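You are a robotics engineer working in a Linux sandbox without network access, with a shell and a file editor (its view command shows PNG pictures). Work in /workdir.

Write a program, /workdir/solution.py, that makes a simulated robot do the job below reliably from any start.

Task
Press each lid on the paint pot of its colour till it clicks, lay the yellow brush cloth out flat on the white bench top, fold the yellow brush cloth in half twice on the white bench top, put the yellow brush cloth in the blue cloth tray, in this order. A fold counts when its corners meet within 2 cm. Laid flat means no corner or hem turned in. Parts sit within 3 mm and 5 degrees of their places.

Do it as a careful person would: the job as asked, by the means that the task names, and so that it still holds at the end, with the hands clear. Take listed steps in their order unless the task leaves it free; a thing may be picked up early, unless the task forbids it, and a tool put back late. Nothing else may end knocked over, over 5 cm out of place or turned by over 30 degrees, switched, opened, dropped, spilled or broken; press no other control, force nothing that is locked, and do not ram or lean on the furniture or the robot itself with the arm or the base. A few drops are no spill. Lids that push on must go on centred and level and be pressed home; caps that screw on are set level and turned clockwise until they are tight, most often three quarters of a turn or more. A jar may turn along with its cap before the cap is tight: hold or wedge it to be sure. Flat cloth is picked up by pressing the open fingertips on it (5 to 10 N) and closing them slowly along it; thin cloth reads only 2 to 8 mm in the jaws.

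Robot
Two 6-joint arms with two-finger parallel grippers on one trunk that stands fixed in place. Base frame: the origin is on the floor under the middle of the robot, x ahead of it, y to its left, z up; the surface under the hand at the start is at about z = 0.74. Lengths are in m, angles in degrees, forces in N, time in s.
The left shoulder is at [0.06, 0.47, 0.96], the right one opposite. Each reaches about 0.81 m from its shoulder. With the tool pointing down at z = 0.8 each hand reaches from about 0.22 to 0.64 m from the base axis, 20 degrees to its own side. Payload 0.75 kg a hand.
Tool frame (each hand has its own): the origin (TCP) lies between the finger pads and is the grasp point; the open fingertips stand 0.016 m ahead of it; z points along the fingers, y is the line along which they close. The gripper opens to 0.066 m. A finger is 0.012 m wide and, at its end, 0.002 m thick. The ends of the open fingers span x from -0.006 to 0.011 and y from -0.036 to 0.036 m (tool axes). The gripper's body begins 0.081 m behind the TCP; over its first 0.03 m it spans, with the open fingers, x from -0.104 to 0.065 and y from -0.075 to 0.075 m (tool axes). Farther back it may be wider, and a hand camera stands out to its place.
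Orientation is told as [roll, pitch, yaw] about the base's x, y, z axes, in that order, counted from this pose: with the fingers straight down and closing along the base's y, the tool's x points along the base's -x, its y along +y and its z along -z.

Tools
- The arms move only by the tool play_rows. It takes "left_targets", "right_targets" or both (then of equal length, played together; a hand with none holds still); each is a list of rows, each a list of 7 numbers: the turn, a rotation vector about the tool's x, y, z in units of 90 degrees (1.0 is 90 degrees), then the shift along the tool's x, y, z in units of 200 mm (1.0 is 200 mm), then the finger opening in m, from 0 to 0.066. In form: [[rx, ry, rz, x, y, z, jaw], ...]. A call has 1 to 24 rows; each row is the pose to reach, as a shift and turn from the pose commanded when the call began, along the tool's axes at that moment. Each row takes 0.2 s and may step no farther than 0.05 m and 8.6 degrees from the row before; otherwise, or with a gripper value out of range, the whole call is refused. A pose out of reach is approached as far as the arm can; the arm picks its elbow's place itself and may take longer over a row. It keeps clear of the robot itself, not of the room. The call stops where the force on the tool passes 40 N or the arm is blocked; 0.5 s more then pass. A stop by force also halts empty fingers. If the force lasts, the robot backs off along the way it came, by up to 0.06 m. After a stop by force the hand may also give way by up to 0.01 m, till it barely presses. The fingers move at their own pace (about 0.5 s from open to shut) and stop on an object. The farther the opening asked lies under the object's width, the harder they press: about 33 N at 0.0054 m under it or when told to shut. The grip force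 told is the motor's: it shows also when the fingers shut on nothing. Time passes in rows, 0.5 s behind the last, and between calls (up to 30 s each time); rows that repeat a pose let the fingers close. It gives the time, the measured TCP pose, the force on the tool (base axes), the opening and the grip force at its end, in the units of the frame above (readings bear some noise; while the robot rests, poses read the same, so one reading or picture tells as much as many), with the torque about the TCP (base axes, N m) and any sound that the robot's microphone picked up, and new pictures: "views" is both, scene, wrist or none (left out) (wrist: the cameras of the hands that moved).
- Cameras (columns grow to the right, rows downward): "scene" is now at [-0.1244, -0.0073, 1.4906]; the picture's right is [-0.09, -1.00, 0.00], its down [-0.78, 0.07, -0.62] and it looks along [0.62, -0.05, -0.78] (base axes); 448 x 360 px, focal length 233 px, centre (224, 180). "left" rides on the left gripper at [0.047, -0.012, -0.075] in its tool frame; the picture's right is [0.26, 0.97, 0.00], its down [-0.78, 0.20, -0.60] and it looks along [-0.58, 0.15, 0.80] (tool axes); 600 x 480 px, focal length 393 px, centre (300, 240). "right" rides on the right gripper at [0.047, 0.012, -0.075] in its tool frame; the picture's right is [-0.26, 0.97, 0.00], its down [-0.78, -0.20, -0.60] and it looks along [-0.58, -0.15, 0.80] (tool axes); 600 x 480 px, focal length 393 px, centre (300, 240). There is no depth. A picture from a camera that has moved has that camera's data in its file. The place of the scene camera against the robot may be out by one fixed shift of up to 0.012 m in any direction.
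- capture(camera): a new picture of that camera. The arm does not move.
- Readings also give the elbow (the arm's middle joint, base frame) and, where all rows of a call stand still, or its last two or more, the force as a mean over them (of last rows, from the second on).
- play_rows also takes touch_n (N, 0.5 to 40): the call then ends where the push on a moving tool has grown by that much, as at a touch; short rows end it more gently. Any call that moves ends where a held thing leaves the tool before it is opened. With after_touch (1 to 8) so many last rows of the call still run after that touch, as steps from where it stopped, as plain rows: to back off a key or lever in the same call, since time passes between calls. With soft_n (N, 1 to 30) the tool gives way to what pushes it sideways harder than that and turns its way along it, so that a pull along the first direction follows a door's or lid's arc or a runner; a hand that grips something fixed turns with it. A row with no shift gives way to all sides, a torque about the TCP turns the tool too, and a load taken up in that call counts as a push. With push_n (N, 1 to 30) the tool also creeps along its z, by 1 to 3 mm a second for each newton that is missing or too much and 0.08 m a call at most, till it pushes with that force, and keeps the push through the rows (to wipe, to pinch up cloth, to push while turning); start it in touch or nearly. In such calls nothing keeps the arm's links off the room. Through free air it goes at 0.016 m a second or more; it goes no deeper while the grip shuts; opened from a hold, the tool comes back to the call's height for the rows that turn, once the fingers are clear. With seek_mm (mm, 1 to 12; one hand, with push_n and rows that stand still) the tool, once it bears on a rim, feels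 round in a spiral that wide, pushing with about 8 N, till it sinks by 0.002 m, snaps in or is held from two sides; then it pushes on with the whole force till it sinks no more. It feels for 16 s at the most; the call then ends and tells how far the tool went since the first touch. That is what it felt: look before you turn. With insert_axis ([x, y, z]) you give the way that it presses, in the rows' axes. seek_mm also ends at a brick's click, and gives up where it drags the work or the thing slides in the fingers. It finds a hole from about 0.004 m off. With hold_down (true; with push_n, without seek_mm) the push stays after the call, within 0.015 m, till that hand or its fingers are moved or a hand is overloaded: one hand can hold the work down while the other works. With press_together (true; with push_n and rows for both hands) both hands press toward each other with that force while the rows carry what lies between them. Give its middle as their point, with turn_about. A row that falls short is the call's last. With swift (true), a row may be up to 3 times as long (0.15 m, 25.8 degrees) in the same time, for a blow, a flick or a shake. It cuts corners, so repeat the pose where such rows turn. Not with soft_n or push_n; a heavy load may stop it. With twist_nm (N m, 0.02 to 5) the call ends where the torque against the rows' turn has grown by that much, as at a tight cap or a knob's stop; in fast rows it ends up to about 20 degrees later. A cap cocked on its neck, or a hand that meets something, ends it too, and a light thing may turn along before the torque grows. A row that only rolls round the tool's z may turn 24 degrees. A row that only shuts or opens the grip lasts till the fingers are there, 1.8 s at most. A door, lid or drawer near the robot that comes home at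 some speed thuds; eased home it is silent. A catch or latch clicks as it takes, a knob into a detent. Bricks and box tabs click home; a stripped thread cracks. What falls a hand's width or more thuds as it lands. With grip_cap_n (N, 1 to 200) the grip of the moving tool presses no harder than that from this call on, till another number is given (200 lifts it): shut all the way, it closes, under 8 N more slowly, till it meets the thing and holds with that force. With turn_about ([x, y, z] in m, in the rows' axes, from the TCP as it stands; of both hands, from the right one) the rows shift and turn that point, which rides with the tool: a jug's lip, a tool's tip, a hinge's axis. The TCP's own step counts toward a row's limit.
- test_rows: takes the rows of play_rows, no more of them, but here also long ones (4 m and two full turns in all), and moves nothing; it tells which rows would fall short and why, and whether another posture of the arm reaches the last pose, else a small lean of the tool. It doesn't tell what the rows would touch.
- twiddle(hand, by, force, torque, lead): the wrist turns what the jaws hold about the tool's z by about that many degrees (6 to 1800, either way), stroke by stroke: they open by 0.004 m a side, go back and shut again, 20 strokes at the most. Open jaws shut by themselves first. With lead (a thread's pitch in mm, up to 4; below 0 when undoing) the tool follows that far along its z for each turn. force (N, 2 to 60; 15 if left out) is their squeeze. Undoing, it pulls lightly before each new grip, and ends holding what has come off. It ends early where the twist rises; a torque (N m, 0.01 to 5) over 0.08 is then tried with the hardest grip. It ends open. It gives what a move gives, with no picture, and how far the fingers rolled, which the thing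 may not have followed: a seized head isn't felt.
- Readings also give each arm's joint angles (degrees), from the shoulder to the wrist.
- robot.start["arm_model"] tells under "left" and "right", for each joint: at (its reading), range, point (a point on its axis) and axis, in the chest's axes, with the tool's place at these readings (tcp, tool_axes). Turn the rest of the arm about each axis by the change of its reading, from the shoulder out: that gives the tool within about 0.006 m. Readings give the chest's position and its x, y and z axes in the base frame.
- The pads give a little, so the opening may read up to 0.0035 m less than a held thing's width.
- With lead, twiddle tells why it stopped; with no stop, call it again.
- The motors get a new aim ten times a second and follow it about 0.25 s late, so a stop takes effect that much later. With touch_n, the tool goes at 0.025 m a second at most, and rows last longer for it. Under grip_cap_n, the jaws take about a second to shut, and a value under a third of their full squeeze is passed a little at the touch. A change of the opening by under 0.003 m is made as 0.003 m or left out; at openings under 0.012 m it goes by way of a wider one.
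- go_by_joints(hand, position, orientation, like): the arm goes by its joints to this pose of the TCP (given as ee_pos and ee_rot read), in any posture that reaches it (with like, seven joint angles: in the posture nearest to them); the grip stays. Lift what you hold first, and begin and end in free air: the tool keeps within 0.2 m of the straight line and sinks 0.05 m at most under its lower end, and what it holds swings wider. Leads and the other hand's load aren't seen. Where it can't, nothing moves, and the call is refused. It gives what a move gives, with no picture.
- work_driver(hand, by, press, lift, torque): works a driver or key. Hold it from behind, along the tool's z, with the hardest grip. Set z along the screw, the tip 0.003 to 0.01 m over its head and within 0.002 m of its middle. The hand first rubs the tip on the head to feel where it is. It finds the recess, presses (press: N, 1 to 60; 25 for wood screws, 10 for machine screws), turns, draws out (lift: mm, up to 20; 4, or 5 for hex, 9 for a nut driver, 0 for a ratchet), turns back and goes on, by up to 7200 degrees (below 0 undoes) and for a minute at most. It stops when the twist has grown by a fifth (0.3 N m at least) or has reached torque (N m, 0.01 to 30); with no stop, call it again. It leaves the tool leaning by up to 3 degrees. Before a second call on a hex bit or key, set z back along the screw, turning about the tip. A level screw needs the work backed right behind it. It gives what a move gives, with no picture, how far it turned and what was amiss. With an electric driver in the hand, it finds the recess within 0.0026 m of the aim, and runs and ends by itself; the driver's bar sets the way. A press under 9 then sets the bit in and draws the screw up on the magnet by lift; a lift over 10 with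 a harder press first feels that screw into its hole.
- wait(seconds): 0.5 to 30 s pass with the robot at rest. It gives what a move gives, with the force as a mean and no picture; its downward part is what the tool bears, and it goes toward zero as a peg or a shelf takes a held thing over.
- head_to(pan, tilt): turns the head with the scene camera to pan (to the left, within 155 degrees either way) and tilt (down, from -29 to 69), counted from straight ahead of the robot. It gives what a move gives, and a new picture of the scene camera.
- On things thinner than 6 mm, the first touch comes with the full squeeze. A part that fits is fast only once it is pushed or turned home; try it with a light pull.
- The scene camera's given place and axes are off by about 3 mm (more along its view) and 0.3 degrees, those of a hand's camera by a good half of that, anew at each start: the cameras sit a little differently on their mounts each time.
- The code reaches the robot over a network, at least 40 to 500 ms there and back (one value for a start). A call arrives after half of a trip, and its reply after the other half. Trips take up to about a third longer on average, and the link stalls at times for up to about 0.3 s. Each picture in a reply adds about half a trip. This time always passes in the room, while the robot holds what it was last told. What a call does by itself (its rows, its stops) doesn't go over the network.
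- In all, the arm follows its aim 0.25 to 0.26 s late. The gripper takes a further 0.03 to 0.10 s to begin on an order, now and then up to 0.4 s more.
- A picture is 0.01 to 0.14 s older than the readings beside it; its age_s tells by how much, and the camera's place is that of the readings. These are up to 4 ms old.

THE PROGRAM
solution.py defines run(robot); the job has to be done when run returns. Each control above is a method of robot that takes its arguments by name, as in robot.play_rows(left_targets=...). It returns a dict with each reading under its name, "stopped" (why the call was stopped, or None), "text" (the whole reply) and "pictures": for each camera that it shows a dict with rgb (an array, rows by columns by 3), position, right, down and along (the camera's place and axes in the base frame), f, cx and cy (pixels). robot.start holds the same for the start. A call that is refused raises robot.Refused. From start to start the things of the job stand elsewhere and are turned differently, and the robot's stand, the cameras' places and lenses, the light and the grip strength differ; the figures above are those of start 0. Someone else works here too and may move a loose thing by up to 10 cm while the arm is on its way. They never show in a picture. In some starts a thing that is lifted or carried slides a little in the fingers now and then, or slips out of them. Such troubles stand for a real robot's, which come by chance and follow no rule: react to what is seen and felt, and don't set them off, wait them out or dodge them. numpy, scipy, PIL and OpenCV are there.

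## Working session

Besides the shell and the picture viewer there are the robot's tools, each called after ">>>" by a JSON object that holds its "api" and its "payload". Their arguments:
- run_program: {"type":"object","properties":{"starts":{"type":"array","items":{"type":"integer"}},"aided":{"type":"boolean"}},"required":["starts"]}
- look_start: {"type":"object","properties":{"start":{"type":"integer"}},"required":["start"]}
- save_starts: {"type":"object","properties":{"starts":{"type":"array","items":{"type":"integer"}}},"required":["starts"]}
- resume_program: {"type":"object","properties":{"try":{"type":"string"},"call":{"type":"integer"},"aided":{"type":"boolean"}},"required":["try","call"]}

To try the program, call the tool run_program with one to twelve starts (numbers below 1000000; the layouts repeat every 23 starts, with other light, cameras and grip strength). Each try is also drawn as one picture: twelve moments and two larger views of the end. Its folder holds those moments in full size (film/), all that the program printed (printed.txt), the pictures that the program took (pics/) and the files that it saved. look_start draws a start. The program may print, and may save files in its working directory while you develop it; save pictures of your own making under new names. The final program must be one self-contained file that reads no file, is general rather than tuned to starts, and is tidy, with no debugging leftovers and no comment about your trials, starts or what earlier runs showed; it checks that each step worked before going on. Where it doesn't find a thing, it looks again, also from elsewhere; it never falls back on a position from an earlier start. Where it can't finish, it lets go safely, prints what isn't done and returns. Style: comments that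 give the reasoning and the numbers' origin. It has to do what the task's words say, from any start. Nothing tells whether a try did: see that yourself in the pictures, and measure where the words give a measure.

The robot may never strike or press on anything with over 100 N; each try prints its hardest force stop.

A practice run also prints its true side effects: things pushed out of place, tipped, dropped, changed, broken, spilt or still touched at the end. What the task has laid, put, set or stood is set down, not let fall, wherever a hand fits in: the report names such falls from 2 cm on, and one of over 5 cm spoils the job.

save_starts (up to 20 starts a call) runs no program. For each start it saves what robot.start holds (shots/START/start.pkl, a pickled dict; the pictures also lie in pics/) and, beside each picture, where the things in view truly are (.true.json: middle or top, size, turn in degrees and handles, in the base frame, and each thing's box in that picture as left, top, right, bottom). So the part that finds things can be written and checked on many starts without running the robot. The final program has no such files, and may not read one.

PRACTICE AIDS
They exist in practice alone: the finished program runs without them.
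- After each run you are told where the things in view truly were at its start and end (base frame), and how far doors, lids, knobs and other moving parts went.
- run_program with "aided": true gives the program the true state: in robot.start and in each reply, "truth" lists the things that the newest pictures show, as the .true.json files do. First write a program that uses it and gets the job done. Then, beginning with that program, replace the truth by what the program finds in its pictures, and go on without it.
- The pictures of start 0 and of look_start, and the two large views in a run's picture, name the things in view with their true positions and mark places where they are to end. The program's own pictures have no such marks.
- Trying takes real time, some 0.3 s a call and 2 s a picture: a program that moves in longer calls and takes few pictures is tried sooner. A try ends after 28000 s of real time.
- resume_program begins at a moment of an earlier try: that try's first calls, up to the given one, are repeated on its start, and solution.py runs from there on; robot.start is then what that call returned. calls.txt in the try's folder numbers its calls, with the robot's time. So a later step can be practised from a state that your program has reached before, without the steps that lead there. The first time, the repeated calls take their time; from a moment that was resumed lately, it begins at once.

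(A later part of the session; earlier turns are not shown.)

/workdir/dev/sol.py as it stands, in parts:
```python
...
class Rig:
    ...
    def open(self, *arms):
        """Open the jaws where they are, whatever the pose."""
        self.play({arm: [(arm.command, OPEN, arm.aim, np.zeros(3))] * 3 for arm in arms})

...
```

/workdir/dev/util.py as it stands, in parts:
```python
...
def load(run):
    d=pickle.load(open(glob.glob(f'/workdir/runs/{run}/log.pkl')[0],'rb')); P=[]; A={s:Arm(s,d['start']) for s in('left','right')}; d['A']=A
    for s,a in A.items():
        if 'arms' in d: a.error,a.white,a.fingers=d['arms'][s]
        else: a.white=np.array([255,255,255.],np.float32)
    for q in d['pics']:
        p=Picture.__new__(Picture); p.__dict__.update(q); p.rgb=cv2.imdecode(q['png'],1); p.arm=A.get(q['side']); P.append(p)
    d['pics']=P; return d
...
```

>>> {"api": "run_program", "payload": {"starts": [0,1,2,5,6,9,11,12,14,15,16,22], "aided": true}}

```text
start 0: the program ran to its end; ended at 1238 s after 644 calls; force stops 0; side effects: brush cloth is still touched; picture: runs/029_start0/film.png
truly, at the start (base frame, m): paint pot strip middle [0.441, 0.382, 0.765], turned -73.0 degrees; blue pot lid middle [0.354, 0.2, 0.754], turned 95.0 degrees; green pot lid middle [0.365, 0.109, 0.754], turned -119.0 degrees; red pot lid middle [0.316, 0.373, 0.751], turned 53.0 degrees; black pot lid middle [0.347, 0.267, 0.754], turned 95.0 degrees; yellow brush cloth middle [0.495, -0.048, 0.763], its own corners [[0.417, -0.129, 0.741], [0.49, -0.067, 0.741], [0.587, 0.026, 0.747], [0.415, -0.086, 0.757]], 22% lying open; white bench top top [0.6, -0.23, 0.74], turned -90.0 degrees; cloth tray top [0.457, -0.447, 0.744], turned -116.0 degrees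; paint pot board middle [0.395, 0.238, 0.744], turned -85.0 degrees
truly, at the end (base frame, m): paint pot strip middle [0.441, 0.382, 0.765], turned -73.0 degrees; blue pot lid middle [0.354, 0.2, 0.754], turned 95.0 degrees; green pot lid middle [0.365, 0.109, 0.754], turned -119.0 degrees; red pot lid middle [0.316, 0.373, 0.751], turned 53.0 degrees; black pot lid middle [0.347, 0.267, 0.754], turned 95.0 degrees; yellow brush cloth middle [0.438, -0.025, 0.945], its own corners [[0.384, -0.018, 0.862], [0.433, 0.022, 0.902], [0.492, -0.01, 0.813], [0.48, -0.082, 0.866]], 15% lying open; white bench top top [0.6, -0.23, 0.74], turned -90.0 degrees; cloth tray top [0.46, -0.467, 0.744], turned -113.0 degrees; paint pot board middle [0.395, 0.238, 0.744], turned -85.0 degrees
dev time cap

start 1: the program ran to its end; ended at 1065 s after 512 calls; force stops 0; side effects: cloth tray was pushed out of place; brush cloth is still touched; picture: runs/029_start1/film.png
truly, at the start (base frame, m): paint pot strip middle [0.415, 0.245, 0.766], turned -88.0 degrees; blue pot lid middle [0.326, 0.188, 0.754], turned 130.0 degrees; green pot lid middle [0.283, 0.111, 0.751], turned -8.0 degrees; red pot lid middle [0.313, 0.384, 0.751], turned 33.0 degrees; black pot lid middle [0.302, 0.278, 0.754], turned 169.0 degrees; yellow brush cloth middle [0.441, -0.131, 0.762], its own corners [[0.371, -0.217, 0.745], [0.437, -0.145, 0.741], [0.508, -0.043, 0.741], [0.352, -0.172, 0.753]], 21% lying open; white bench top top [0.6, -0.23, 0.74], turned -90.0 degrees; cloth tray top [0.461, -0.383, 0.744], turned -103.0 degrees; paint pot board middle [0.37, 0.243, 0.744], turned -88.0 degrees; blue cloth tray middle [0.461, -0.383, 0.752], turned -103.0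 degrees
truly, at the end (base frame, m): paint pot strip middle [0.415, 0.245, 0.766], turned -88.0 degrees; blue pot lid middle [0.326, 0.188, 0.754], turned 130.0 degrees; green pot lid middle [0.283, 0.111, 0.751], turned -8.0 degrees; red pot lid middle [0.313, 0.384, 0.751], turned 33.0 degrees; black pot lid middle [0.302, 0.278, 0.754], turned 169.0 degrees; yellow brush cloth middle [0.454, -0.431, 0.75], its own corners [[0.561, -0.477, 0.745], [0.562, -0.472, 0.756], [0.529, -0.526, 0.756], [0.534, -0.505, 0.765]], 24% lying open; white bench top top [0.6, -0.23, 0.74], turned -90.0 degrees; cloth tray top [0.448, -0.439, 0.744], turned -103.0 degrees; blue cloth tray middle [0.448, -0.439, 0.752], turned -103.0 degrees; paint pot board middle [0.37, 0.243, 0.744], turned -88.0 degrees
dev time cap

start 2: the program ran to its end; ended at 1014 s after 497 calls; force stops 0; side effects: brush cloth is still touched; picture: runs/029_start2/film.png
truly, at the start (base frame, m): paint pot strip middle [0.428, 0.344, 0.766], turned -94.0 degrees; blue pot lid middle [0.278, 0.209, 0.754], turned 9.0 degrees; green pot lid middle [0.33, 0.284, 0.754], turned 89.0 degrees; red pot lid middle [0.317, 0.375, 0.753], turned -51.0 degrees; black pot lid middle [0.385, 0.122, 0.754], turned 164.0 degrees; yellow brush cloth middle [0.47, -0.113, 0.763], its own corners [[0.386, -0.194, 0.742], [0.472, -0.141, 0.741], [0.557, -0.053, 0.741], [0.376, -0.109, 0.75]], 23% lying open; white bench top top [0.6, -0.23, 0.74], turned -90.0 degrees; cloth tray top [0.418, -0.507, 0.744], turned -78.0 degrees; paint pot board middle [0.361, 0.234, 0.744], turned -96.0 degrees
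truly, at the end (base frame, m): paint pot strip middle [0.428, 0.344, 0.766], turned -94.0 degrees; blue pot lid middle [0.278, 0.209, 0.754], turned 9.0 degrees; green pot lid middle [0.33, 0.284, 0.754], turned 89.0 degrees; red pot lid middle [0.317, 0.375, 0.753], turned -51.0 degrees; black pot lid middle [0.385, 0.121, 0.754], turned 164.0 degrees; yellow brush cloth middle [0.399, -0.092, 1.014], its own corners [[0.384, -0.181, 0.864], [0.391, 0.154, 1.06], [0.407, -0.01, 0.867], [0.395, -0.341, 1.09]], 21% lying open; cloth tray top [0.418, -0.507, 0.744], turned -78.0 degrees; paint pot board middle [0.361, 0.234, 0.744], turned -96.0 degrees; blue cloth tray middle [0.418, -0.507, 0.752], turned -78.0 degrees
dev time cap

start 5: the program ran to its end; ended at 1079 s after 513 calls; force stops 0; side effects: brush cloth is still touched; picture: runs/029_start5/film.png
truly, at the start (base frame, m): paint pot strip middle [0.426, 0.234, 0.766], turned -88.0 degrees; blue pot lid middle [0.309, 0.18, 0.754], turned 90.0 degrees; green pot lid middle [0.31, 0.107, 0.752], turned 35.0 degrees; red pot lid middle [0.35, 0.344, 0.754], turned 146.0 degrees; black pot lid middle [0.335, 0.264, 0.754], turned 92.0 degrees; yellow brush cloth middle [0.437, -0.137, 0.761], its own corners [[0.36, -0.217, 0.749], [0.459, -0.159, 0.741], [0.505, -0.061, 0.741], [0.34, -0.154, 0.746]], 23% lying open; white bench top top [0.6, -0.23, 0.74], turned -90.0 degrees; cloth tray top [0.449, -0.436, 0.744], turned -90.0 degrees; paint pot board middle [0.381, 0.232, 0.744], turned -88.0 degrees
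truly, at the end (base frame, m): paint pot strip middle [0.426, 0.234, 0.766], turned -88.0 degrees; blue pot lid middle [0.309, 0.18, 0.754], turned 90.0 degrees; green pot lid middle [0.31, 0.107, 0.752], turned 35.0 degrees; red pot lid middle [0.35, 0.344, 0.754], turned 146.0 degrees; black pot lid middle [0.335, 0.264, 0.754], turned 92.0 degrees; yellow brush cloth middle [0.292, -0.205, 0.902], its own corners [[0.301, -0.192, 0.989], [0.268, -0.216, 0.965], [0.307, -0.201, 0.996], [0.31, -0.225, 0.961]], 10% lying open; white bench top top [0.6, -0.23, 0.74], turned -90.0 degrees; cloth tray top [0.449, -0.436, 0.744], turned -90.0 degrees; paint pot board middle [0.381, 0.232, 0.744], turned -88.0 degrees; blue cloth tray middle [0.449, -0.436, 0.752], turned -90.0 degrees
dev time cap

start 6: the program ran to its end; ended at 1147 s after 557 calls; force stops 0; side effects: brush cloth is still touched; picture: runs/029_start6/film.png
truly, at the start (base frame, m): paint pot strip middle [0.396, 0.242, 0.766], turned -87.0 degrees; blue pot lid middle [0.308, 0.204, 0.754], turned 93.0 degrees; green pot lid middle [0.315, 0.095, 0.751], turned -37.0 degrees; red pot lid middle [0.278, 0.362, 0.754], turned 68.0 degrees; black pot lid middle [0.304, 0.272, 0.754], turned 93.0 degrees; yellow brush cloth middle [0.481, -0.093, 0.763], its own corners [[0.381, -0.157, 0.75], [0.492, -0.104, 0.741], [0.528, -0.017, 0.741], [0.378, -0.1, 0.741]], 22% lying open; white bench top top [0.6, -0.23, 0.74], turned -90.0 degrees; cloth tray top [0.447, -0.472, 0.744], turned -66.0 degrees; paint pot board middle [0.351, 0.24, 0.744], turned -87.0 degrees
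truly, at the end (base frame, m): paint pot strip middle [0.396, 0.242, 0.766], turned -87.0 degrees; blue pot lid middle [0.308, 0.204, 0.754], turned 93.0 degrees; green pot lid middle [0.348, 0.105, 0.753], turned 21.0 degrees; red pot lid middle [0.277, 0.362, 0.754], turned 68.0 degrees; black pot lid middle [0.304, 0.272, 0.754], turned 93.0 degrees; yellow brush cloth middle [0.526, -0.068, 0.761], its own corners [[0.582, -0.301, 0.741], [0.364, -0.017, 0.755], [0.519, 0.157, 0.843], [0.441, -0.171, 0.741]], 42% lying open; white bench top top [0.6, -0.23, 0.74], turned -90.0 degrees; cloth tray top [0.448, -0.472, 0.744], turned -66.0 degrees; paint pot board middle [0.351, 0.24, 0.744], turned -87.0 degrees; blue cloth tray middle [0.448, -0.472, 0.752], turned -66.0 degrees; small green canvas middle [0.891, 0.27, 0.748], turned -176.0 degrees
dev time cap

start 9: the program ran to its end; ended at 964 s after 504 calls; force stops 0; side effects: brush cloth is still touched; picture: runs/029_start9/film.png
truly, at the start (base frame, m): paint pot strip middle [0.409, 0.333, 0.766], turned -92.0 degrees; blue pot lid middle [0.3, 0.222, 0.754], turned -128.0 degrees; green pot lid middle [0.293, 0.149, 0.752], turned -167.0 degrees; red pot lid middle [0.287, 0.357, 0.751], turned 94.0 degrees; black pot lid middle [0.34, 0.295, 0.754], turned 90.0 degrees; yellow brush cloth middle [0.452, -0.032, 0.764], its own corners [[0.368, -0.106, 0.741], [0.451, -0.045, 0.741], [0.52, 0.058, 0.741], [0.35, -0.055, 0.741]], 20% lying open; white bench top top [0.6, -0.23, 0.74], turned -90.0 degrees; cloth tray top [0.421, -0.414, 0.744], turned -85.0 degrees; paint pot board middle [0.385, 0.26, 0.744], turned -90.0 degrees
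truly, at the end (base frame, m): paint pot strip middle [0.409, 0.333, 0.766], turned -92.0 degrees; blue pot lid middle [0.3, 0.222, 0.754], turned -128.0 degrees; green pot lid middle [0.293, 0.149, 0.752], turned -167.0 degrees; red pot lid middle [0.287, 0.357, 0.751], turned 94.0 degrees; black pot lid middle [0.34, 0.295, 0.754], turned 90.0 degrees; yellow brush cloth middle [0.451, -0.014, 1.024], its own corners [[0.488, -0.053, 1.084], [0.485, -0.013, 1.065], [0.473, 0.012, 0.876], [0.447, 0.05, 0.894]], 9% lying open; white bench top top [0.6, -0.23, 0.74], turned -90.0 degrees; cloth tray top [0.422, -0.414, 0.744], turned -85.0 degrees; paint pot board middle [0.385, 0.26, 0.744], turned -90.0 degrees; blue cloth tray middle [0.422, -0.414, 0.752], turned -85.0 degrees
dev time cap

start 11: the program ran to its end; ended at 1144 s after 578 calls; force stops 0; side effects: brush cloth is still touched; picture: runs/029_start11/film.png
truly, at the start (base frame, m): paint pot strip middle [0.423, 0.255, 0.766], turned 89.0 degrees; blue pot lid middle [0.281, 0.1, 0.751], turned -78.0 degrees; green pot lid middle [0.353, 0.101, 0.754], turned -89.0 degrees; red pot lid middle [0.31, 0.375, 0.751], turned 111.0 degrees; black pot lid middle [0.284, 0.267, 0.754], turned -50.0 degrees; yellow brush cloth middle [0.457, -0.088, 0.762], its own corners [[0.377, -0.17, 0.745], [0.474, -0.104, 0.741], [0.532, -0.009, 0.741], [0.395, -0.103, 0.761]], 24% lying open; white bench top top [0.6, -0.23, 0.74], turned -90.0 degrees; cloth tray top [0.461, -0.425, 0.744], turned -93.0 degrees; paint pot board middle [0.358, 0.237, 0.744], turned -82.0 degrees
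truly, at the end (base frame, m): paint pot strip middle [0.423, 0.255, 0.766], turned 89.0 degrees; blue pot lid middle [0.281, 0.1, 0.751], turned -78.0 degrees; green pot lid middle [0.353, 0.101, 0.754], turned -89.0 degrees; red pot lid middle [0.31, 0.375, 0.751], turned 111.0 degrees; black pot lid middle [0.284, 0.267, 0.754], turned -50.0 degrees; yellow brush cloth middle [0.529, -0.064, 0.762], its own corners [[0.62, -0.283, 0.741], [0.388, 0.002, 0.754], [0.522, 0.137, 0.882], [0.449, -0.134, 0.753]], 39% lying open; white bench top top [0.6, -0.23, 0.74], turned -90.0 degrees; cloth tray top [0.461, -0.425, 0.744], turned -93.0 degrees; paint pot board middle [0.358, 0.237, 0.744], turned -82.0 degrees; blue cloth tray middle [0.461, -0.425, 0.752], turned -93.0 degrees; small green canvas middle [0.891, 0.27, 0.748], turned -176.0 degrees
dev time cap

start 12: the program ran to its end; ended at 1189 s after 527 calls; force stops 0; side effects: brush cloth is still touched; picture: runs/029_start12/film.png
truly, at the start (base frame, m): paint pot strip middle [0.413, 0.337, 0.766], turned 93.0 degrees; blue pot lid middle [0.344, 0.267, 0.754], turned 39.0 degrees; green pot lid middle [0.356, 0.13, 0.754], turned -127.0 degrees; red pot lid middle [0.277, 0.351, 0.754], turned 132.0 degrees; black pot lid middle [0.45, 0.157, 0.754], turned -163.0 degrees; yellow brush cloth middle [0.444, -0.067, 0.758], its own corners [[0.359, -0.143, 0.741], [0.433, -0.085, 0.741], [0.505, 0.021, 0.741], [0.309, -0.038, 0.741]], 27% lying open; white bench top top [0.6, -0.23, 0.74], turned -90.0 degrees; cloth tray top [0.441, -0.393, 0.744], turned -83.0 degrees; paint pot board middle [0.362, 0.25, 0.744], turned -86.0 degrees; blue cloth tray middle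 [0.441, -0.393, 0.752], turned -83.0 degrees
truly, at the end (base frame, m): paint pot strip middle [0.413, 0.337, 0.766], turned 93.0 degrees; blue pot lid middle [0.344, 0.267, 0.754], turned 39.0 degrees; green pot lid middle [0.356, 0.13, 0.754], turned -127.0 degrees; red pot lid middle [0.277, 0.351, 0.754], turned 132.0 degrees; black pot lid middle [0.45, 0.157, 0.754], turned -163.0 degrees; yellow brush cloth middle [0.401, -0.087, 1.054], its own corners [[0.392, 0.05, 0.848], [0.385, 0.044, 1.17], [0.399, -0.226, 1.186], [0.42, -0.235, 0.865]], 7% lying open; white bench top top [0.6, -0.23, 0.74], turned -90.0 degrees; cloth tray top [0.445, -0.417, 0.744], turned -82.0 degrees
dev time cap

start 14: the program ran to its end; ended at 958 s after 450 calls; force stops 0; side effects: brush cloth is still touched; picture: runs/029_start14/film.png
truly, at the start (base frame, m): paint pot strip middle [0.447, 0.351, 0.766], turned 83.0 degrees; blue pot lid middle [0.34, 0.212, 0.754], turned 90.0 degrees; green pot lid middle [0.341, 0.144, 0.754], turned 90.0 degrees; red pot lid middle [0.447, 0.161, 0.754], turned 44.0 degrees; black pot lid middle [0.34, 0.28, 0.754], turned 90.0 degrees; yellow brush cloth middle [0.505, -0.092, 0.765], its own corners [[0.442, -0.18, 0.744], [0.517, -0.102, 0.741], [0.56, -0.021, 0.741], [0.42, -0.057, 0.741]], 20% lying open; white bench top top [0.6, -0.23, 0.74], turned -90.0 degrees; cloth tray top [0.419, -0.444, 0.744], turned -104.0 degrees; paint pot board middle [0.385, 0.246, 0.744], turned -90.0 degrees
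truly, at the end (base frame, m): paint pot strip middle [0.447, 0.351, 0.766], turned 83.0 degrees; blue pot lid middle [0.34, 0.212, 0.754], turned 90.0 degrees; green pot lid middle [0.341, 0.144, 0.754], turned 90.0 degrees; red pot lid middle [0.447, 0.161, 0.754], turned 44.0 degrees; black pot lid middle [0.34, 0.28, 0.754], turned 90.0 degrees; yellow brush cloth middle [0.37, -0.181, 0.747], its own corners [[0.46, -0.264, 0.773], [0.417, -0.183, 0.76], [0.463, -0.255, 0.741], [0.463, -0.248, 0.751]], 25% lying open; white bench top top [0.6, -0.23, 0.74], turned -90.0 degrees; cloth tray top [0.419, -0.444, 0.744], turned -104.0 degrees; blue cloth tray middle [0.419, -0.444, 0.752], turned -104.0 degrees; paint pot board middle [0.385, 0.246, 0.744], turned -90.0 degrees
dev time cap

start 15: the program ran to its end; ended at 986 s after 545 calls; force stops 0; side effects: brush cloth is still touched; picture: runs/029_start15/film.png
truly, at the start (base frame, m): paint pot strip middle [0.457, 0.332, 0.764], turned 96.0 degrees; blue pot lid middle [0.271, 0.199, 0.753], turned -78.0 degrees; green pot lid middle [0.344, 0.152, 0.754], turned 94.0 degrees; red pot lid middle [0.329, 0.351, 0.754], turned 130.0 degrees; black pot lid middle [0.316, 0.268, 0.754], turned 91.0 degrees; yellow brush cloth middle [0.457, -0.088, 0.762], its own corners [[0.377, -0.17, 0.745], [0.474, -0.104, 0.741], [0.532, -0.009, 0.741], [0.395, -0.103, 0.761]], 24% lying open; white bench top top [0.6, -0.23, 0.74], turned -90.0 degrees; cloth tray top [0.428, -0.404, 0.744], turned -100.0 degrees; paint pot board middle [0.362, 0.235, 0.744], turned -89.0 degrees
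truly, at the end (base frame, m): paint pot strip middle [0.457, 0.332, 0.764], turned 96.0 degrees; blue pot lid middle [0.271, 0.199, 0.753], turned -78.0 degrees; green pot lid middle [0.344, 0.152, 0.754], turned 94.0 degrees; red pot lid middle [0.329, 0.351, 0.754], turned 130.0 degrees; black pot lid middle [0.316, 0.268, 0.754], turned 91.0 degrees; yellow brush cloth middle [0.459, -0.032, 1.081], its own corners [[0.429, -0.03, 1.167], [0.398, -0.057, 1.125], [0.495, -0.045, 0.897], [0.449, -0.028, 1.111]], 11% lying open; white bench top top [0.6, -0.23, 0.74], turned -90.0 degrees; blue cloth tray middle [0.424, -0.424, 0.752], turned -100.0 degrees
dev time cap

start 16: the program ran to its end; ended at 1043 s after 510 calls; force stops 0; side effects: none; picture: runs/029_start16/film.png
truly, at the start (base frame, m): paint pot strip middle [0.462, 0.214, 0.764], turned -90.0 degrees; blue pot lid middle [0.333, 0.217, 0.754], turned 61.0 degrees; green pot lid middle [0.388, 0.369, 0.754], turned -153.0 degrees; red pot lid middle [0.294, 0.376, 0.752], turned 138.0 degrees; black pot lid middle [0.325, 0.297, 0.754], turned 12.0 degrees; yellow brush cloth middle [0.457, -0.088, 0.762], its own corners [[0.377, -0.17, 0.745], [0.474, -0.104, 0.741], [0.532, -0.009, 0.741], [0.395, -0.103, 0.761]], 24% lying open; white bench top top [0.6, -0.23, 0.74], turned -90.0 degrees; cloth tray top [0.439, -0.505, 0.744], turned -104.0 degrees; paint pot board middle [0.364, 0.241, 0.744], turned -86.0 degrees
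truly, at the end (base frame, m): paint pot strip middle [0.462, 0.214, 0.764], turned -90.0 degrees; blue pot lid middle [0.333, 0.217, 0.754], turned 61.0 degrees; green pot lid middle [0.388, 0.369, 0.754], turned -153.0 degrees; red pot lid middle [0.294, 0.376, 0.752], turned 138.0 degrees; black pot lid middle [0.325, 0.297, 0.754], turned 12.0 degrees; yellow brush cloth middle [0.453, -0.518, 0.759], its own corners [[0.498, -0.433, 0.745], [0.53, -0.566, 0.745], [0.524, -0.609, 0.745], [0.467, -0.486, 0.757]], 24% lying open; white bench top top [0.6, -0.23, 0.74], turned -90.0 degrees; cloth tray top [0.439, -0.505, 0.744], turned -104.0 degrees; paint pot board middle [0.364, 0.241, 0.744], turned -86.0 degrees; blue cloth tray middle [0.439, -0.505, 0.752], turned -104.0 degrees
dev time cap

start 22: the program ran to its end; ended at 1078 s after 546 calls; force stops 0; side effects: brush cloth is still touched; picture: runs/029_start22/film.png
truly, at the start (base frame, m): paint pot strip middle [0.456, 0.234, 0.764], turned -81.0 degrees; blue pot lid middle [0.317, 0.209, 0.754], turned 94.0 degrees; green pot lid middle [0.361, 0.108, 0.752], turned -127.0 degrees; red pot lid middle [0.307, 0.344, 0.754], turned 94.0 degrees; black pot lid middle [0.278, 0.14, 0.753], turned -110.0 degrees; yellow brush cloth middle [0.457, -0.088, 0.762], its own corners [[0.377, -0.17, 0.745], [0.474, -0.104, 0.741], [0.532, -0.009, 0.741], [0.395, -0.103, 0.761]], 24% lying open; white bench top top [0.6, -0.23, 0.74], turned -90.0 degrees; cloth tray top [0.421, -0.439, 0.744], turned -93.0 degrees; paint pot board middle [0.359, 0.246, 0.744], turned -86.0 degrees
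truly, at the end (base frame, m): paint pot strip middle [0.456, 0.234, 0.764], turned -81.0 degrees; blue pot lid middle [0.317, 0.209, 0.754], turned 94.0 degrees; green pot lid middle [0.361, 0.108, 0.752], turned -127.0 degrees; red pot lid middle [0.307, 0.344, 0.754], turned 94.0 degrees; black pot lid middle [0.278, 0.14, 0.753], turned -110.0 degrees; yellow brush cloth middle [0.516, -0.069, 0.757], its own corners [[0.435, -0.193, 0.741], [0.526, 0.149, 0.84], [0.411, -0.031, 0.749], [0.646, -0.27, 0.756]], 50% lying open; cloth tray top [0.421, -0.439, 0.744], turned -93.0 degrees; paint pot board middle [0.359, 0.246, 0.744], turned -86.0 degrees; small green canvas middle [0.891, 0.27, 0.748], turned -176.0 degrees; blue cloth tray middle [0.421, -0.439, 0.752], turned -93.0 degrees
dev time cap
```

```bash
cd /workdir && cp -r src dev/src_ctx12a && RE="VARIANT|F1 |F2 |EDGE|AHEAD|SETBACK|RAISED|TAPPED|tips|REFUS|Error" N=170 dev/sm 029 0 1 2 5 6 9 2>&1 | cut -c1-175
```

```text
== 0
167 340s RAISED [ 3 1 13 1] open 1 top 0.753
177 360s TAPPED [ 3 1 12 1] open 1 top 0.752
177 360s VARIANT 0 INSET 0.02 PRESS 0 K 0.055 END 1
178 360s SETBACK the cloth is out of reach first<grip_along<take_edge<take_edge<fold_across
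208 406s RAISED [ 3 1 13 1] open 1 top 0.753
220 430s TAPPED [ 3 1 13 1] open 1 top 0.753
220 430s VARIANT 0 INSET 0.05 PRESS 0 K 0.1 END -1
230 448s EDGE left pin 0.042 from tip (in,aside,up) [-38 38 -1]
230 448s EDGE right pin 0.042 from tip (in,aside,up) [-23 -20 -10]
235 455s AHEAD [464 31] [ 454 -261] true [459 31] [ 447 -263]
241 465s F1 held L [-57 -15] R [-51 50] z [5 1 3 2] far [458 30] [ 448 -264]
241 465s tips [426 -29 11] [ 418 -197 10]
255 485s F1 folded L [-44 -26] R [-65 39] z [4 1 3 3] far [471 32] [ 511 -257]
264 506s EDGE right pin 0.044 from tip (in,aside,up) [-18 40 10] [-52 77 -13]
267 512s F2 held [-117 117] [-120 77] [-40 43] z [23 6 36 5] max 166 at [ 509 -252] open 0.24 top 0.797
267 512s tips [ 413 -228 13]
278 527s F2 folded [-129 99] [-126 77] [-43 41] z [11 6 35 6] max 163 at [ 512 -253] open 0.25 top 0.796
288 548s EDGE right pin 0.048 from tip (in,aside,up) [25 47 -3] [ 23 27 -11] [117 -37 24]
306 581s F2 in tray [84 14] [29 13] [37 -6] z [14 12 21 5] max 86 at [ 504 -538] open 0.25 top 0.781
417 816s RAISED [ 2 13 1 1] open 0.99 top 0.753
428 837s TAPPED [ 1 13 1 1] open 0.99 top 0.753
428 837s VARIANT 13 INSET 0.02 PRESS 6 K 0.08 END -1
429 837s SETBACK the cloth is out of reach first<grip_along<take_edge<take_edge<fold_across
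459 883s RAISED [ 1 13 1 1] open 1 top 0.753
472 908s TAPPED [ 1 14 1 1] open 1 top 0.754
472 908s VARIANT 13 INSET 0.05 PRESS 6 K 0.055 END -1
473 908s SETBACK the cloth is out of reach first<grip_along<take_edge<take_edge<fold_across
501 951s RAISED [ 1 13 1 1] open 1 top 0.753
512 973s TAPPED [ 1 14 1 1] open 1 top 0.754
512 973s VARIANT 13 INSET 0.02 PRESS 0 K 0.1 END 1
513 973s SETBACK the cloth is out of reach first<grip_along<take_edge<take_edge<fold_across
609 1171s SETBACK the cloth doesn't reach the bench's edge across_at<hang_over_edge<straighten<spread<_run_code
== 1
125 277s SETBACK the cloth is out of reach stroke<draw_back<straighten<spread<_run_code
161 349s SETBACK the hanging cloth isn't seen meeting_point<take_tail<take_tail<hold_diagonal<spread
281 605s SETBACK no two opposite corners were found hold_diagonal<spread<_run_code<_run_module_as_main
400 860s RAISED [ 1 8 3 17] open 1 top 0.757
401 864s SETBACK the cloth is out of reach stroke<tap_test<_run_code<_run_module_as_main
401 864s VARIANT 5 INSET 0.05 PRESS 0 K 0.08 END 1
412 883s EDGE left pin 0.042 from tip (in,aside,up) [-22 42 -1]
412 883s EDGE right pin 0.042 from tip (in,aside,up) [-25 -42 4]
417 890s AHEAD [474 68] [ 463 -239] true [467 45] [ 467 -243]
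422 899s F1 held L [-44 2] R [-66 37] z [15 20 14 1] far [468 44] [ 465 -239]
422 899s tips [435 -1 12] [ 429 -169 12]
435 918s F1 folded L [2 5] R [ 7 13] z [10 1 17 1] far [472 50] [ 466 -242]
445 940s EDGE right pin 0.044 from tip (in,aside,up) [-6 35 64] [-17 43 36]
449 948s F2 held [-16 26] [-24 32] [10 12] z [59 41 3 1] max 66 at [ 468 -239] open 0.26 top 0.799
449 948s tips [ 396 -196 16]
463 969s F2 folded [-18 -34] [-17 -14] [11 12] z [6 4 3 1] max 54 at [ 468 -239] open 0.27 top 0.772
472 990s EDGE right pin 0.048 from tip (in,aside,up) [-21 87 27] [-18 69 32] [-8 21 44] [-13 51 27]
490 1023s F2 in tray [-35 -48] [-28 -31] [1 9] z [ 6 9 16 10] max 68 at [ 542 -491] open 0.28 top 0.768
== 2
101 216s RAISED [2 1 1 1] open 1 top 0.748
101 216s VARIANT 2 INSET 0.02 PRESS 6 K 0.1 END 1
112 235s EDGE left pin 0.042 from tip (in,aside,up) [-4 40 12]
112 235s EDGE right pin 0.042 from tip (in,aside,up) [ -8 -22 -2]
117 242s AHEAD [448 28] [ 439 -265] true [438 32] [ 431 -261]
125 255s F1 held L [-32 7] R [-36 12] z [27 1 10 2] far [441 28] [ 431 -262]
125 255s tips [411 -5 14] [ 403 -230 11]
143 282s F1 folded L [31 -2] R [46 27] z [ 6 1 16 1] far [442 29] [ 434 -263]
158 322s EDGE right pin 0.039 from tip (in,aside,up) [-52 72 -12] [-37 34 -6]
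164 333s F2 held [-57 89] [-41 80] [45 26] z [19 14 14 2] max 120 at [ 434 -260] open 0.23 top 0.794
164 333s tips [ 384 -225 16]
180 357s F2 folded [-68 56] [-51 31] [46 26] z [25 32 15 2] max 118 at [ 434 -261] open 0.25 top 0.789
189 380s EDGE right pin 0.048 from tip (in,aside,up) [ 54 17 -11] [44 48 -4] [-41 38 -5] [ -8 73 -15]
207 413s F2 in tray [-29 -79] [ 2 -111] [ 75 -84] z [22 26 5 5] max 113 at [ 455 -454] open 0.23 top 0.794
316 643s SETBACK the cloth doesn't lie flat spread<_run_code<_run_module_as_main
434 880s SETBACK no two opposite corners were found hold_diagonal<spread<_run_code<_run_module_as_main
== 5
55 116s SETBACK the hanging cloth isn't seen meeting_point<take_tail<take_tail<hold_diagonal<spread
221 483s RAISED [1 6 1 1] open 1 top 0.748
221 483s VARIANT 5 INSET 0.05 PRESS 6 K 0.055 END -1
230 500s EDGE left pin 0.042 from tip (in,aside,up) [-8 29 37]
230 500s EDGE right pin 0.042 from tip (in,aside,up) [-35 -36 -3]
235 508s AHEAD [467 32] [ 445 -263] true [462 25] [ 439 -266]
242 520s F1 held L [-39 -30] R [-66 41] z [48 1 12 1] far [462 26] [ 440 -264]
242 520s tips [424 -31 11] [ 413 -195 10]
260 549s F1 folded L [ 9 -7] R [24 9] z [ 2 1 12 1] far [461 28] [ 444 -266]
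269 570s EDGE right pin 0.044 from tip (in,aside,up) [-11 59 22] [-17 24 2]
272 577s F2 held [48 45] [14 64] [24 4] z [45 20 11 1] max 79 at [ 443 -268] open 0.26 top 0.785
272 577s tips [ 434 -220 16]
288 602s F2 folded [51 10] [19 9] [25 2] z [ 1 10 1 1] max 52 at [ 443 -270] open 0.28 top 0.761
295 620s EDGE right pin 0.048 from tip (in,aside,up)
313 655s F2 in tray [ 49 -18] [19 -8] [ 24 -21] z [ 5 11 5 5] max 52 at [ 524 -498] open 0.28 top 0.772
445 946s RAISED [4 1 1 1] open 0.99 top 0.751
445 946s VARIANT 5 INSET 0.02 PRESS 0 K 0.1 END 1
455 965s EDGE left pin 0.042 from tip (in,aside,up) [-8 24 23]
455 965s EDGE right pin 0.042 from tip (in,aside,up) [ -8 -31 -2]
460 972s AHEAD [474 63] [ 448 -242] true [463 50] [ 440 -225]
466 983s F1 held L [-33 -3] R [-24 0] z [36 7 10 1] far [461 50] [ 430 -227]
466 983s tips [433 24 12] [ 415 -198 11]
480 1004s F1 folded L [-7 6] R [13 -1] z [ 9 6 13 1] far [463 50] [ 436 -228]
488 1024s EDGE right pin 0.044 from tip (in,aside,up) [-47 54 -14] [-45 62 -17]
491 1030s F2 held [-31 70] [-22 80] [15 -1] z [27 21 9 1] max 90 at [ 436 -219] open 0.23 top 0.777
491 1030s tips [ 357 -196 15]
503 1048s F2 folded [-36 23] [-13 36] [15 -1] z [18 12 7 1] max 57 at [ 439 -230] open 0.22 top 0.776
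512 1074s EDGE right pin 0.048 from tip (in,aside,up) [33 23 24] [ 8 -1 19] [ 2 11 28] [ 1 37 -1]
== 6
207 437s RAISED [5 1 5 1] open 1 top 0.753
207 437s VARIANT 6 INSET 0.02 PRESS 0 K 0.08 END -1
218 456s EDGE left pin 0.042 from tip (in,aside,up) [-8 25 -2]
218 456s EDGE right pin 0.042 from tip (in,aside,up) [ -3 -35 -1]
223 464s AHEAD [468 64] [ 466 -235] true [466 57] [ 464 -235]
228 472s F1 held L [-43 -5] R [-40 4] z [ 9 6 11 1] far [466 57] [ 464 -235]
228 472s tips [431 27 12] [ 429 -198 10]
242 492s F1 folded L [-1 1] R [1 2] z [15 5 6 1] far [466 57] [ 464 -235]
252 514s EDGE right pin 0.044 from tip (in,aside,up) [-25 55 33] [-42 44 -9]
256 522s F2 held [-11 43] [-23 83] [2 2] z [59 9 2 1] max 86 at [ 461 -233] open 0.23 top 0.799
256 522s tips [ 394 -191 16]
268 539s F2 folded [ -6 -31] [-7 -9] [2 2] z [1 5 2 1] max 34 at [ 461 -233] open 0.25 top 0.78
275 556s EDGE right pin 0.048 from tip (in,aside,up)
292 590s SETBACK the cloth doesn't lie folded in the tray put_in_tray<_run_code<_run_module_as_main
293 590s F2 in tray [ 67 -223] [ 118 -221] [10 3] z [5 5 1 1] max 251 at [ 440 -311] open 0.29 top 0.79
493 1013s SETBACK the cloth doesn't lie flat spread<_run_code<_run_module_as_main
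== 9
157 321s RAISED [1 4 1 1] open 1 top 0.749
157 321s VARIANT 9 INSET 0.05 PRESS 0 K 0.1 END -1
168 339s EDGE left pin 0.042 from tip (in,aside,up) [-23 41 17]
168 339s EDGE right pin 0.042 from tip (in,aside,up) [-23 -50 -7]
173 345s AHEAD [456 78] [ 467 -219] true [456 78] [ 468 -216]
178 352s F1 held L [-67 -27] R [-50 5] z [30 1 12 1] far [462 76] [ 468 -216]
178 352s tips [421 10 12] [ 428 -156 11]
192 370s F1 folded L [ 5 -3] R [-7 2] z [ 1 1 17 1] far [463 77] [ 468 -217]
200 388s EDGE right pin 0.044 from tip (in,aside,up) [-48 67 -11] [-51 63 -12]
204 395s F2 held [-17 70] [-23 75] [-1 2] z [15 8 9 1] max 79 at [ 467 -211] open 0.24 top 0.782
204 395s tips [ 373 -181 17]
217 412s F2 folded [ -5 -23] [ -8 -16] [1 2] z [2 7 4 1] max 26 at [ 467 -211] open 0.27 top 0.763
226 435s EDGE right pin 0.048 from tip (in,aside,up)
244 465s F2 in tray [ 0 -88] [ 22 -113] [22 5] z [ 5 20 5 5] max 119 at [ 489 -393] open 0.24 top 0.782
360 692s SETBACK no two opposite corners were found hold_diagonal<spread<_run_code<_run_module_as_main
468 898s SETBACK no two opposite corners were found hold_diagonal<spread<_run_code<_run_module_as_main
```

```bash
cd /workdir && RE="VARIANT|F1 |F2 |EDGE|AHEAD|SETBACK|RAISED|TAPPED|tips|REFUS|Error" N=170 dev/sm 029 11 12 14 15 16 22 2>&1 | cut -c1-175
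```

```text
== 11
76 127s SETBACK the cloth isn't in the fingers still_held<pick_up<spread<_run_code<_run_module_as_main
221 413s SETBACK no two opposite corners were found hold_diagonal<spread<_run_code<_run_module_as_main
339 651s SETBACK the cloth is out of reach stroke<hang_over_edge<straighten<spread<_run_code
361 689s SETBACK the cloth isn't in the fingers still_held<pick_up<spread<_run_code<_run_module_as_main
517 1031s SETBACK the cloth doesn't lie flat spread<_run_code<_run_module_as_main
== 12
142 301s SETBACK the cloth is out of reach stroke<hang_over_edge<straighten<spread<_run_code
220 482s SETBACK the cloth doesn't lie flat spread<_run_code<_run_module_as_main
378 850s SETBACK the cloth doesn't lie flat spread<_run_code<_run_module_as_main
== 14
52 113s SETBACK the hanging cloth isn't seen meeting_point<take_tail<take_tail<hold_diagonal<spread
169 374s RAISED [7 1 1 8] open 1 top 0.755
169 374s VARIANT 14 INSET 0.02 PRESS 0 K 0.1 END 1
178 391s EDGE left pin 0.042 from tip (in,aside,up) [ 0 5 28]
178 391s EDGE right pin 0.042 from tip (in,aside,up) [-18 -26 -2]
183 398s AHEAD [464 62] [ 464 -234] true [462 62] [ 460 -233]
188 407s F1 held L [-37 -28] R [-44 4] z [39 1 9 1] far [463 61] [ 460 -233]
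188 407s tips [427 27 11] [ 427 -198 12]
202 429s F1 folded L [ 1 -3] R [1 2] z [2 1 7 1] far [463 62] [ 460 -233]
211 451s EDGE right pin 0.044 from tip (in,aside,up) [-49 65 -11] [-50 60 -12]
214 457s F2 held [-33 94] [-49 122] [1 2] z [16 31 4 1] max 135 at [ 455 -237] open 0.24 top 0.784
214 457s tips [ 374 -193 15]
226 475s F2 folded [-66 51] [-55 116] [1 1] z [ 4 37 3 1] max 133 at [ 455 -236] open 0.26 top 0.777
233 493s EDGE right pin 0.048 from tip (in,aside,up) [24 5 -6] [ 48 -38 22] [-19 35 28] [-21 27 -9]
251 527s F2 in tray [-56 31] [ 1 100] [ 2 -20] z [ 8 35 11 5] max 122 at [ 500 -488] open 0.22 top 0.804
400 859s RAISED [1 1 1 1] open 1 top 0.749
400 859s VARIANT 14 INSET 0.05 PRESS 0 K 0.08 END 1
411 880s EDGE left pin 0.042 from tip (in,aside,up) [-32 41 -5]
411 880s EDGE right pin 0.042 from tip (in,aside,up) [ -9 -34 29]
416 888s AHEAD [468 50] [ 468 -246] true [466 49] [ 466 -245]
421 897s F1 held L [-58 -10] R [-47 25] z [ 7 1 36 1] far [466 48] [ 468 -245]
421 897s tips [430 -15 12] [ 431 -180 12]
435 918s F1 folded L [ 1 -3] R [-5 8] z [13 1 16 1] far [467 49] [ 469 -245]
444 944s EDGE right pin 0.044 from tip (in,aside,up) [-35 47 34] [-20 40 -2]
449 954s F2 held [-11 82] [-38 74] [-3 7] z [31 6 13 1] max 88 at [ 464 -255] open 0.24 top 0.777
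449 954s tips [ 397 -205 15]
== 15
184 340s RAISED [1 1 1 1] open 1 top 0.745
184 340s VARIANT 9 INSET 0.05 PRESS 0 K 0.055 END -1
195 358s EDGE left pin 0.042 from tip (in,aside,up) [-31 46 0]
195 358s EDGE right pin 0.042 from tip (in,aside,up) [-19 -37 21]
200 364s AHEAD [463 40] [ 454 -257] true [461 42] [ 453 -251]
206 372s F1 held L [-37 -6] R [-57 23] z [ 6 1 32 3] far [461 42] [ 455 -251]
206 372s tips [425 -22 12] [ 418 -191 11]
220 390s F1 folded L [ 35 -21] R [15 8] z [11 1 12 2] far [461 43] [ 456 -250]
227 406s EDGE right pin 0.044 from tip (in,aside,up) [-26 31 21] [-19 5 -14]
231 413s F2 held [-32 44] [-35 54] [14 8] z [37 15 20 1] max 67 at [ 459 -246] open 0.22 top 0.785
231 413s tips [ 421 -216 16]
242 427s F2 folded [ 10 -15] [-29 4] [16 7] z [19 26 17 1] max 46 at [ 459 -246] open 0.24 top 0.78
249 446s EDGE right pin 0.048 from tip (in,aside,up)
266 476s SETBACK the cloth doesn't lie folded in the tray put_in_tray<_run_code<_run_module_as_main
267 476s F2 in tray [-56 206] [ -8 240] [13 4] z [ 1 1 28 5] max 240 at [ 502 -505] open 0.27 top 0.805
379 674s SETBACK the cloth hangs too low take_tail<take_tail<hold_diagonal<spread<_run_code
489 877s SETBACK no two opposite corners were found hold_diagonal<spread<_run_code<_run_module_as_main
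== 16
94 201s RAISED [1 6 1 1] open 1 top 0.747
94 201s VARIANT 16 INSET 0.02 PRESS 6 K 0.08 END -1
104 220s EDGE left pin 0.042 from tip (in,aside,up) [ 1 23 10]
104 220s EDGE right pin 0.042 from tip (in,aside,up) [ -8 -21 4]
109 227s AHEAD [465 55] [ 456 -240] true [466 58] [ 459 -237]
115 238s F1 held L [-44 -10] R [-48 14] z [22 1 15 1] far [472 56] [ 460 -241]
115 238s tips [427 22 11] [ 421 -204 11]
133 266s F1 folded L [-60 -2] R [-29 17] z [23 1 13 1] far [508 51] [ 459 -241]
143 289s EDGE right pin 0.044 from tip (in,aside,up) [-4 24 33] [-46 50 -17]
148 299s F2 held [-61 8] [-8 62] [-19 11] z [17 33 21 1] max 77 at [ 457 -238] open 0.22 top 0.789
148 299s tips [ 391 -189 19]
166 328s F2 folded [-30 3] [-67 71] [-22 13] z [ 3 14 18 1] max 98 at [ 458 -239] open 0.22 top 0.776
174 351s EDGE right pin 0.048 from tip (in,aside,up) [70 -6 -2]
192 385s F2 in tray [ 96 -95] [ 59 -88] [ 57 -11] z [12 8 5 5] max 135 at [ 435 -534] open 0.22 top 0.781
294 612s SETBACK no two opposite corners were found hold_diagonal<spread<_run_code<_run_module_as_main
409 859s RAISED [1 7 4 1] open 0.99 top 0.755
409 859s VARIANT 16 INSET 0.05 PRESS 6 K 0.055 END -1
417 875s EDGE left pin 0.042 from tip (in,aside,up) [-4 39 41]
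417 875s EDGE right pin 0.042 from tip (in,aside,up) [-26 -41 -1]
422 883s AHEAD [457 71] [ 445 -219] true [459 73] [ 444 -202]
428 893s F1 held L [-44 -24] R [-45 -2] z [54 1 12 1] far [461 72] [ 438 -204]
428 893s tips [418 12 11] [ 411 -157 11]
446 920s F1 folded L [-1 0] R [16 -4] z [ 3 1 17 1] far [462 73] [ 439 -205]
455 941s EDGE right pin 0.044 from tip (in,aside,up) [-9 22 29] [-50 49 -17]
458 948s F2 held [-26 20] [ 17 277] [16 -6] z [48 1 17 1] max 283 at [ 442 -198] open 0.42 top 0.796
458 948s tips [ 394 -180 18]
473 972s F2 folded [-54 -44] [ 17 277] [16 -6] z [27 1 17 1] max 330 at [ 442 -198] open 0.42 top 0.772
480 989s EDGE right pin 0.048 from tip (in,aside,up)
497 1024s SETBACK the cloth doesn't lie folded in the tray put_in_tray<_run_code<_run_module_as_main
498 1024s F2 in tray [ 63 -80] [31 53] [ 57 -123] z [ 5 5 5 17] max 178 at [ 467 -486] open 0.24 top 0.799
== 22
99 196s RAISED [2 2 1 1] open 1 top 0.749
99 196s VARIANT 22 INSET 0.05 PRESS 6 K 0.1 END -1
109 213s EDGE left pin 0.042 from tip (in,aside,up) [-15 52 -9]
109 213s EDGE right pin 0.042 from tip (in,aside,up) [-16 -30 1]
114 220s AHEAD [461 30] [ 455 -263] true [465 29] [ 457 -262]
120 229s F1 held L [-56 -12] R [-54 41] z [ 9 1 17 3] far [464 29] [ 458 -262]
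120 229s tips [421 -33 12] [ 418 -198 11]
138 254s F1 folded L [-57 -16] R [30 23] z [4 1 5 3] far [464 33] [ 470 -260]
148 280s EDGE right pin 0.044 from tip (in,aside,up) [-15 38 17] [-47 86 -11]
151 285s F2 held [-5 32] [-12 111] [31 23] z [15 25 5 3] max 114 at [ 468 -258] open 0.26 top 0.787
151 285s tips [ 392 -209 13]
169 311s F2 folded [-3 32] [-52 91] [31 23] z [15 6 5 3] max 107 at [ 468 -258] open 0.26 top 0.787
176 326s EDGE right pin 0.048 from tip (in,aside,up) [ 88 13 -10]
194 357s F2 in tray [19 27] [23 53] [36 -1] z [11 48 13 8] max 70 at [ 491 -525] open 0.26 top 0.788
369 720s SETBACK the cloth doesn't lie flat spread<_run_code<_run_module_as_main
470 924s SETBACK no two opposite corners were found hold_diagonal<spread<_run_code<_run_module_as_main
```

```bash
cd /workdir/dev && cat v11.py v3.py sm; python3 - <<'E'
import pickle
d=pickle.load(open('../runs/029_start9/log.pkl','rb'))
print([(p['n'],p['side'][0],p['tag'][:10]) for p in d['pics'] if 150<p['n']<250])
E
```

```text
from util import *
import sys
ims=[];lab=[]
for r in sys.argv[2:]:
    r,a,b,tags=r.split(':',3); d=load(r)
    for p in d['pics']:
        if int(a)<=p.n<=int(b) and re.fullmatch(tags,p.tag) and p.side!='scene':
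            im=p.rgb.copy(); t=p.truth.get('yellow brush cloth')
            if t:
                for c in np.array(t['own_corners']): cv2.circle(im,tuple(p.pixels(c).astype(int).clip(-999,9999).tolist()),4,(0,0,255),-1)
            ims.append(im); lab.append('%s %d %s %s'%(r[-2:],p.n,p.tag,p.side[0]))
c=int(sys.argv[1]); sheet(ims,'a',c,1900//c,lab)
from util import *
import sys
ims=[];lab=[]
for r,tags in [a.split(':',1) for a in sys.argv[1:]]:
  for l in looks(r,tags):
    t=l[2].truth.get('yellow brush cloth'); o=np.array(t['own_corners']); m=np.array(t['centre'])
    h=.24 if t['lies_open']>.6 else .18
    G=Grid(m[0]-h,m[0]+h,m[1]-h,m[1]+h,h/200); im=np.ascontiguousarray(np.clip(ortho(l[:2],G),0,255).astype(np.uint8))
    for k,c in enumerate(o):
        u,v=(np.array(G.shape[::-1])-1-G.cells(c)).astype(int); cv2.circle(im,(u,v),3,(255,0,0),-1); cv2.putText(im,'%d %d'%(k,(c[2]-.74)*1000),(u+4,v+10*(k%2)),0,.45,(255,0,0),1)
    ims.append(im); lab.append(r+' '+l[0].tag+' %d'%l[0].n)
c=min(len(ims),5); sheet(ims,'a',c,min(480,1950//c),lab)
#!/bin/bash
# sm RUN starts... : short summaries
r=$1; shift; for s in "$@"; do echo "== $s"; grep -E "${RE:-OUT|etback|HUNG|Error}" /workdir/runs/${r}_start$s/log.txt | sed -E 's/\. / /g; s/\.\]/]/g; s/  +/ /g; s/^\[([0-9]+) ([0-9]+)\/[0-9]+\]/\1 \2s/; s/OUT //' | cut -c1-${N:-130}; done
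[(154, 'l', 'straighten'), (155, 'r', 'straighten'), (156, 's', 'straighten'), (157, 's', 'flat'), (158, 's', 'flat'), (166, 'l', 'pinched'), (167, 'r', 'pinched'), (168, 's', 'pinched'), (171, 'r', 'ahead'), (172, 'l', 'ahead'), (173, 's', 'ahead'), (176, 'l', 'held'), (177, 'r', 'held'), (178, 's', 'held'), (189, 'l', 'fold_acros'), (190, 'r', 'fold_acros'), (191, 's', 'fold_acros'), (192, 's', 'folded'), (199, 'r', 'pinched'), (200, 's', 'pinched'), (203, 'r', 'held'), (204, 's', 'held'), (214, 'l', 'fold_along'), (215, 'r', 'fold_along'), (216, 's', 'fold_along'), (217, 's', 'folded'), (225, 'r', 'pinched'), (226, 's', 'pinched'), (237, 's', 'tray'), (240, 'r', 'tray'), (243, 'r', 'tray'), (244, 's', 'in tray'), (247, 's', 'tray')]
```

```bash
cd /workdir/dev && python3 v11.py 4 "029_start9:189:243:.*" "029_start6:250:292:pinched|held|fold_along.*|tray"
```

```text
(no output)
```

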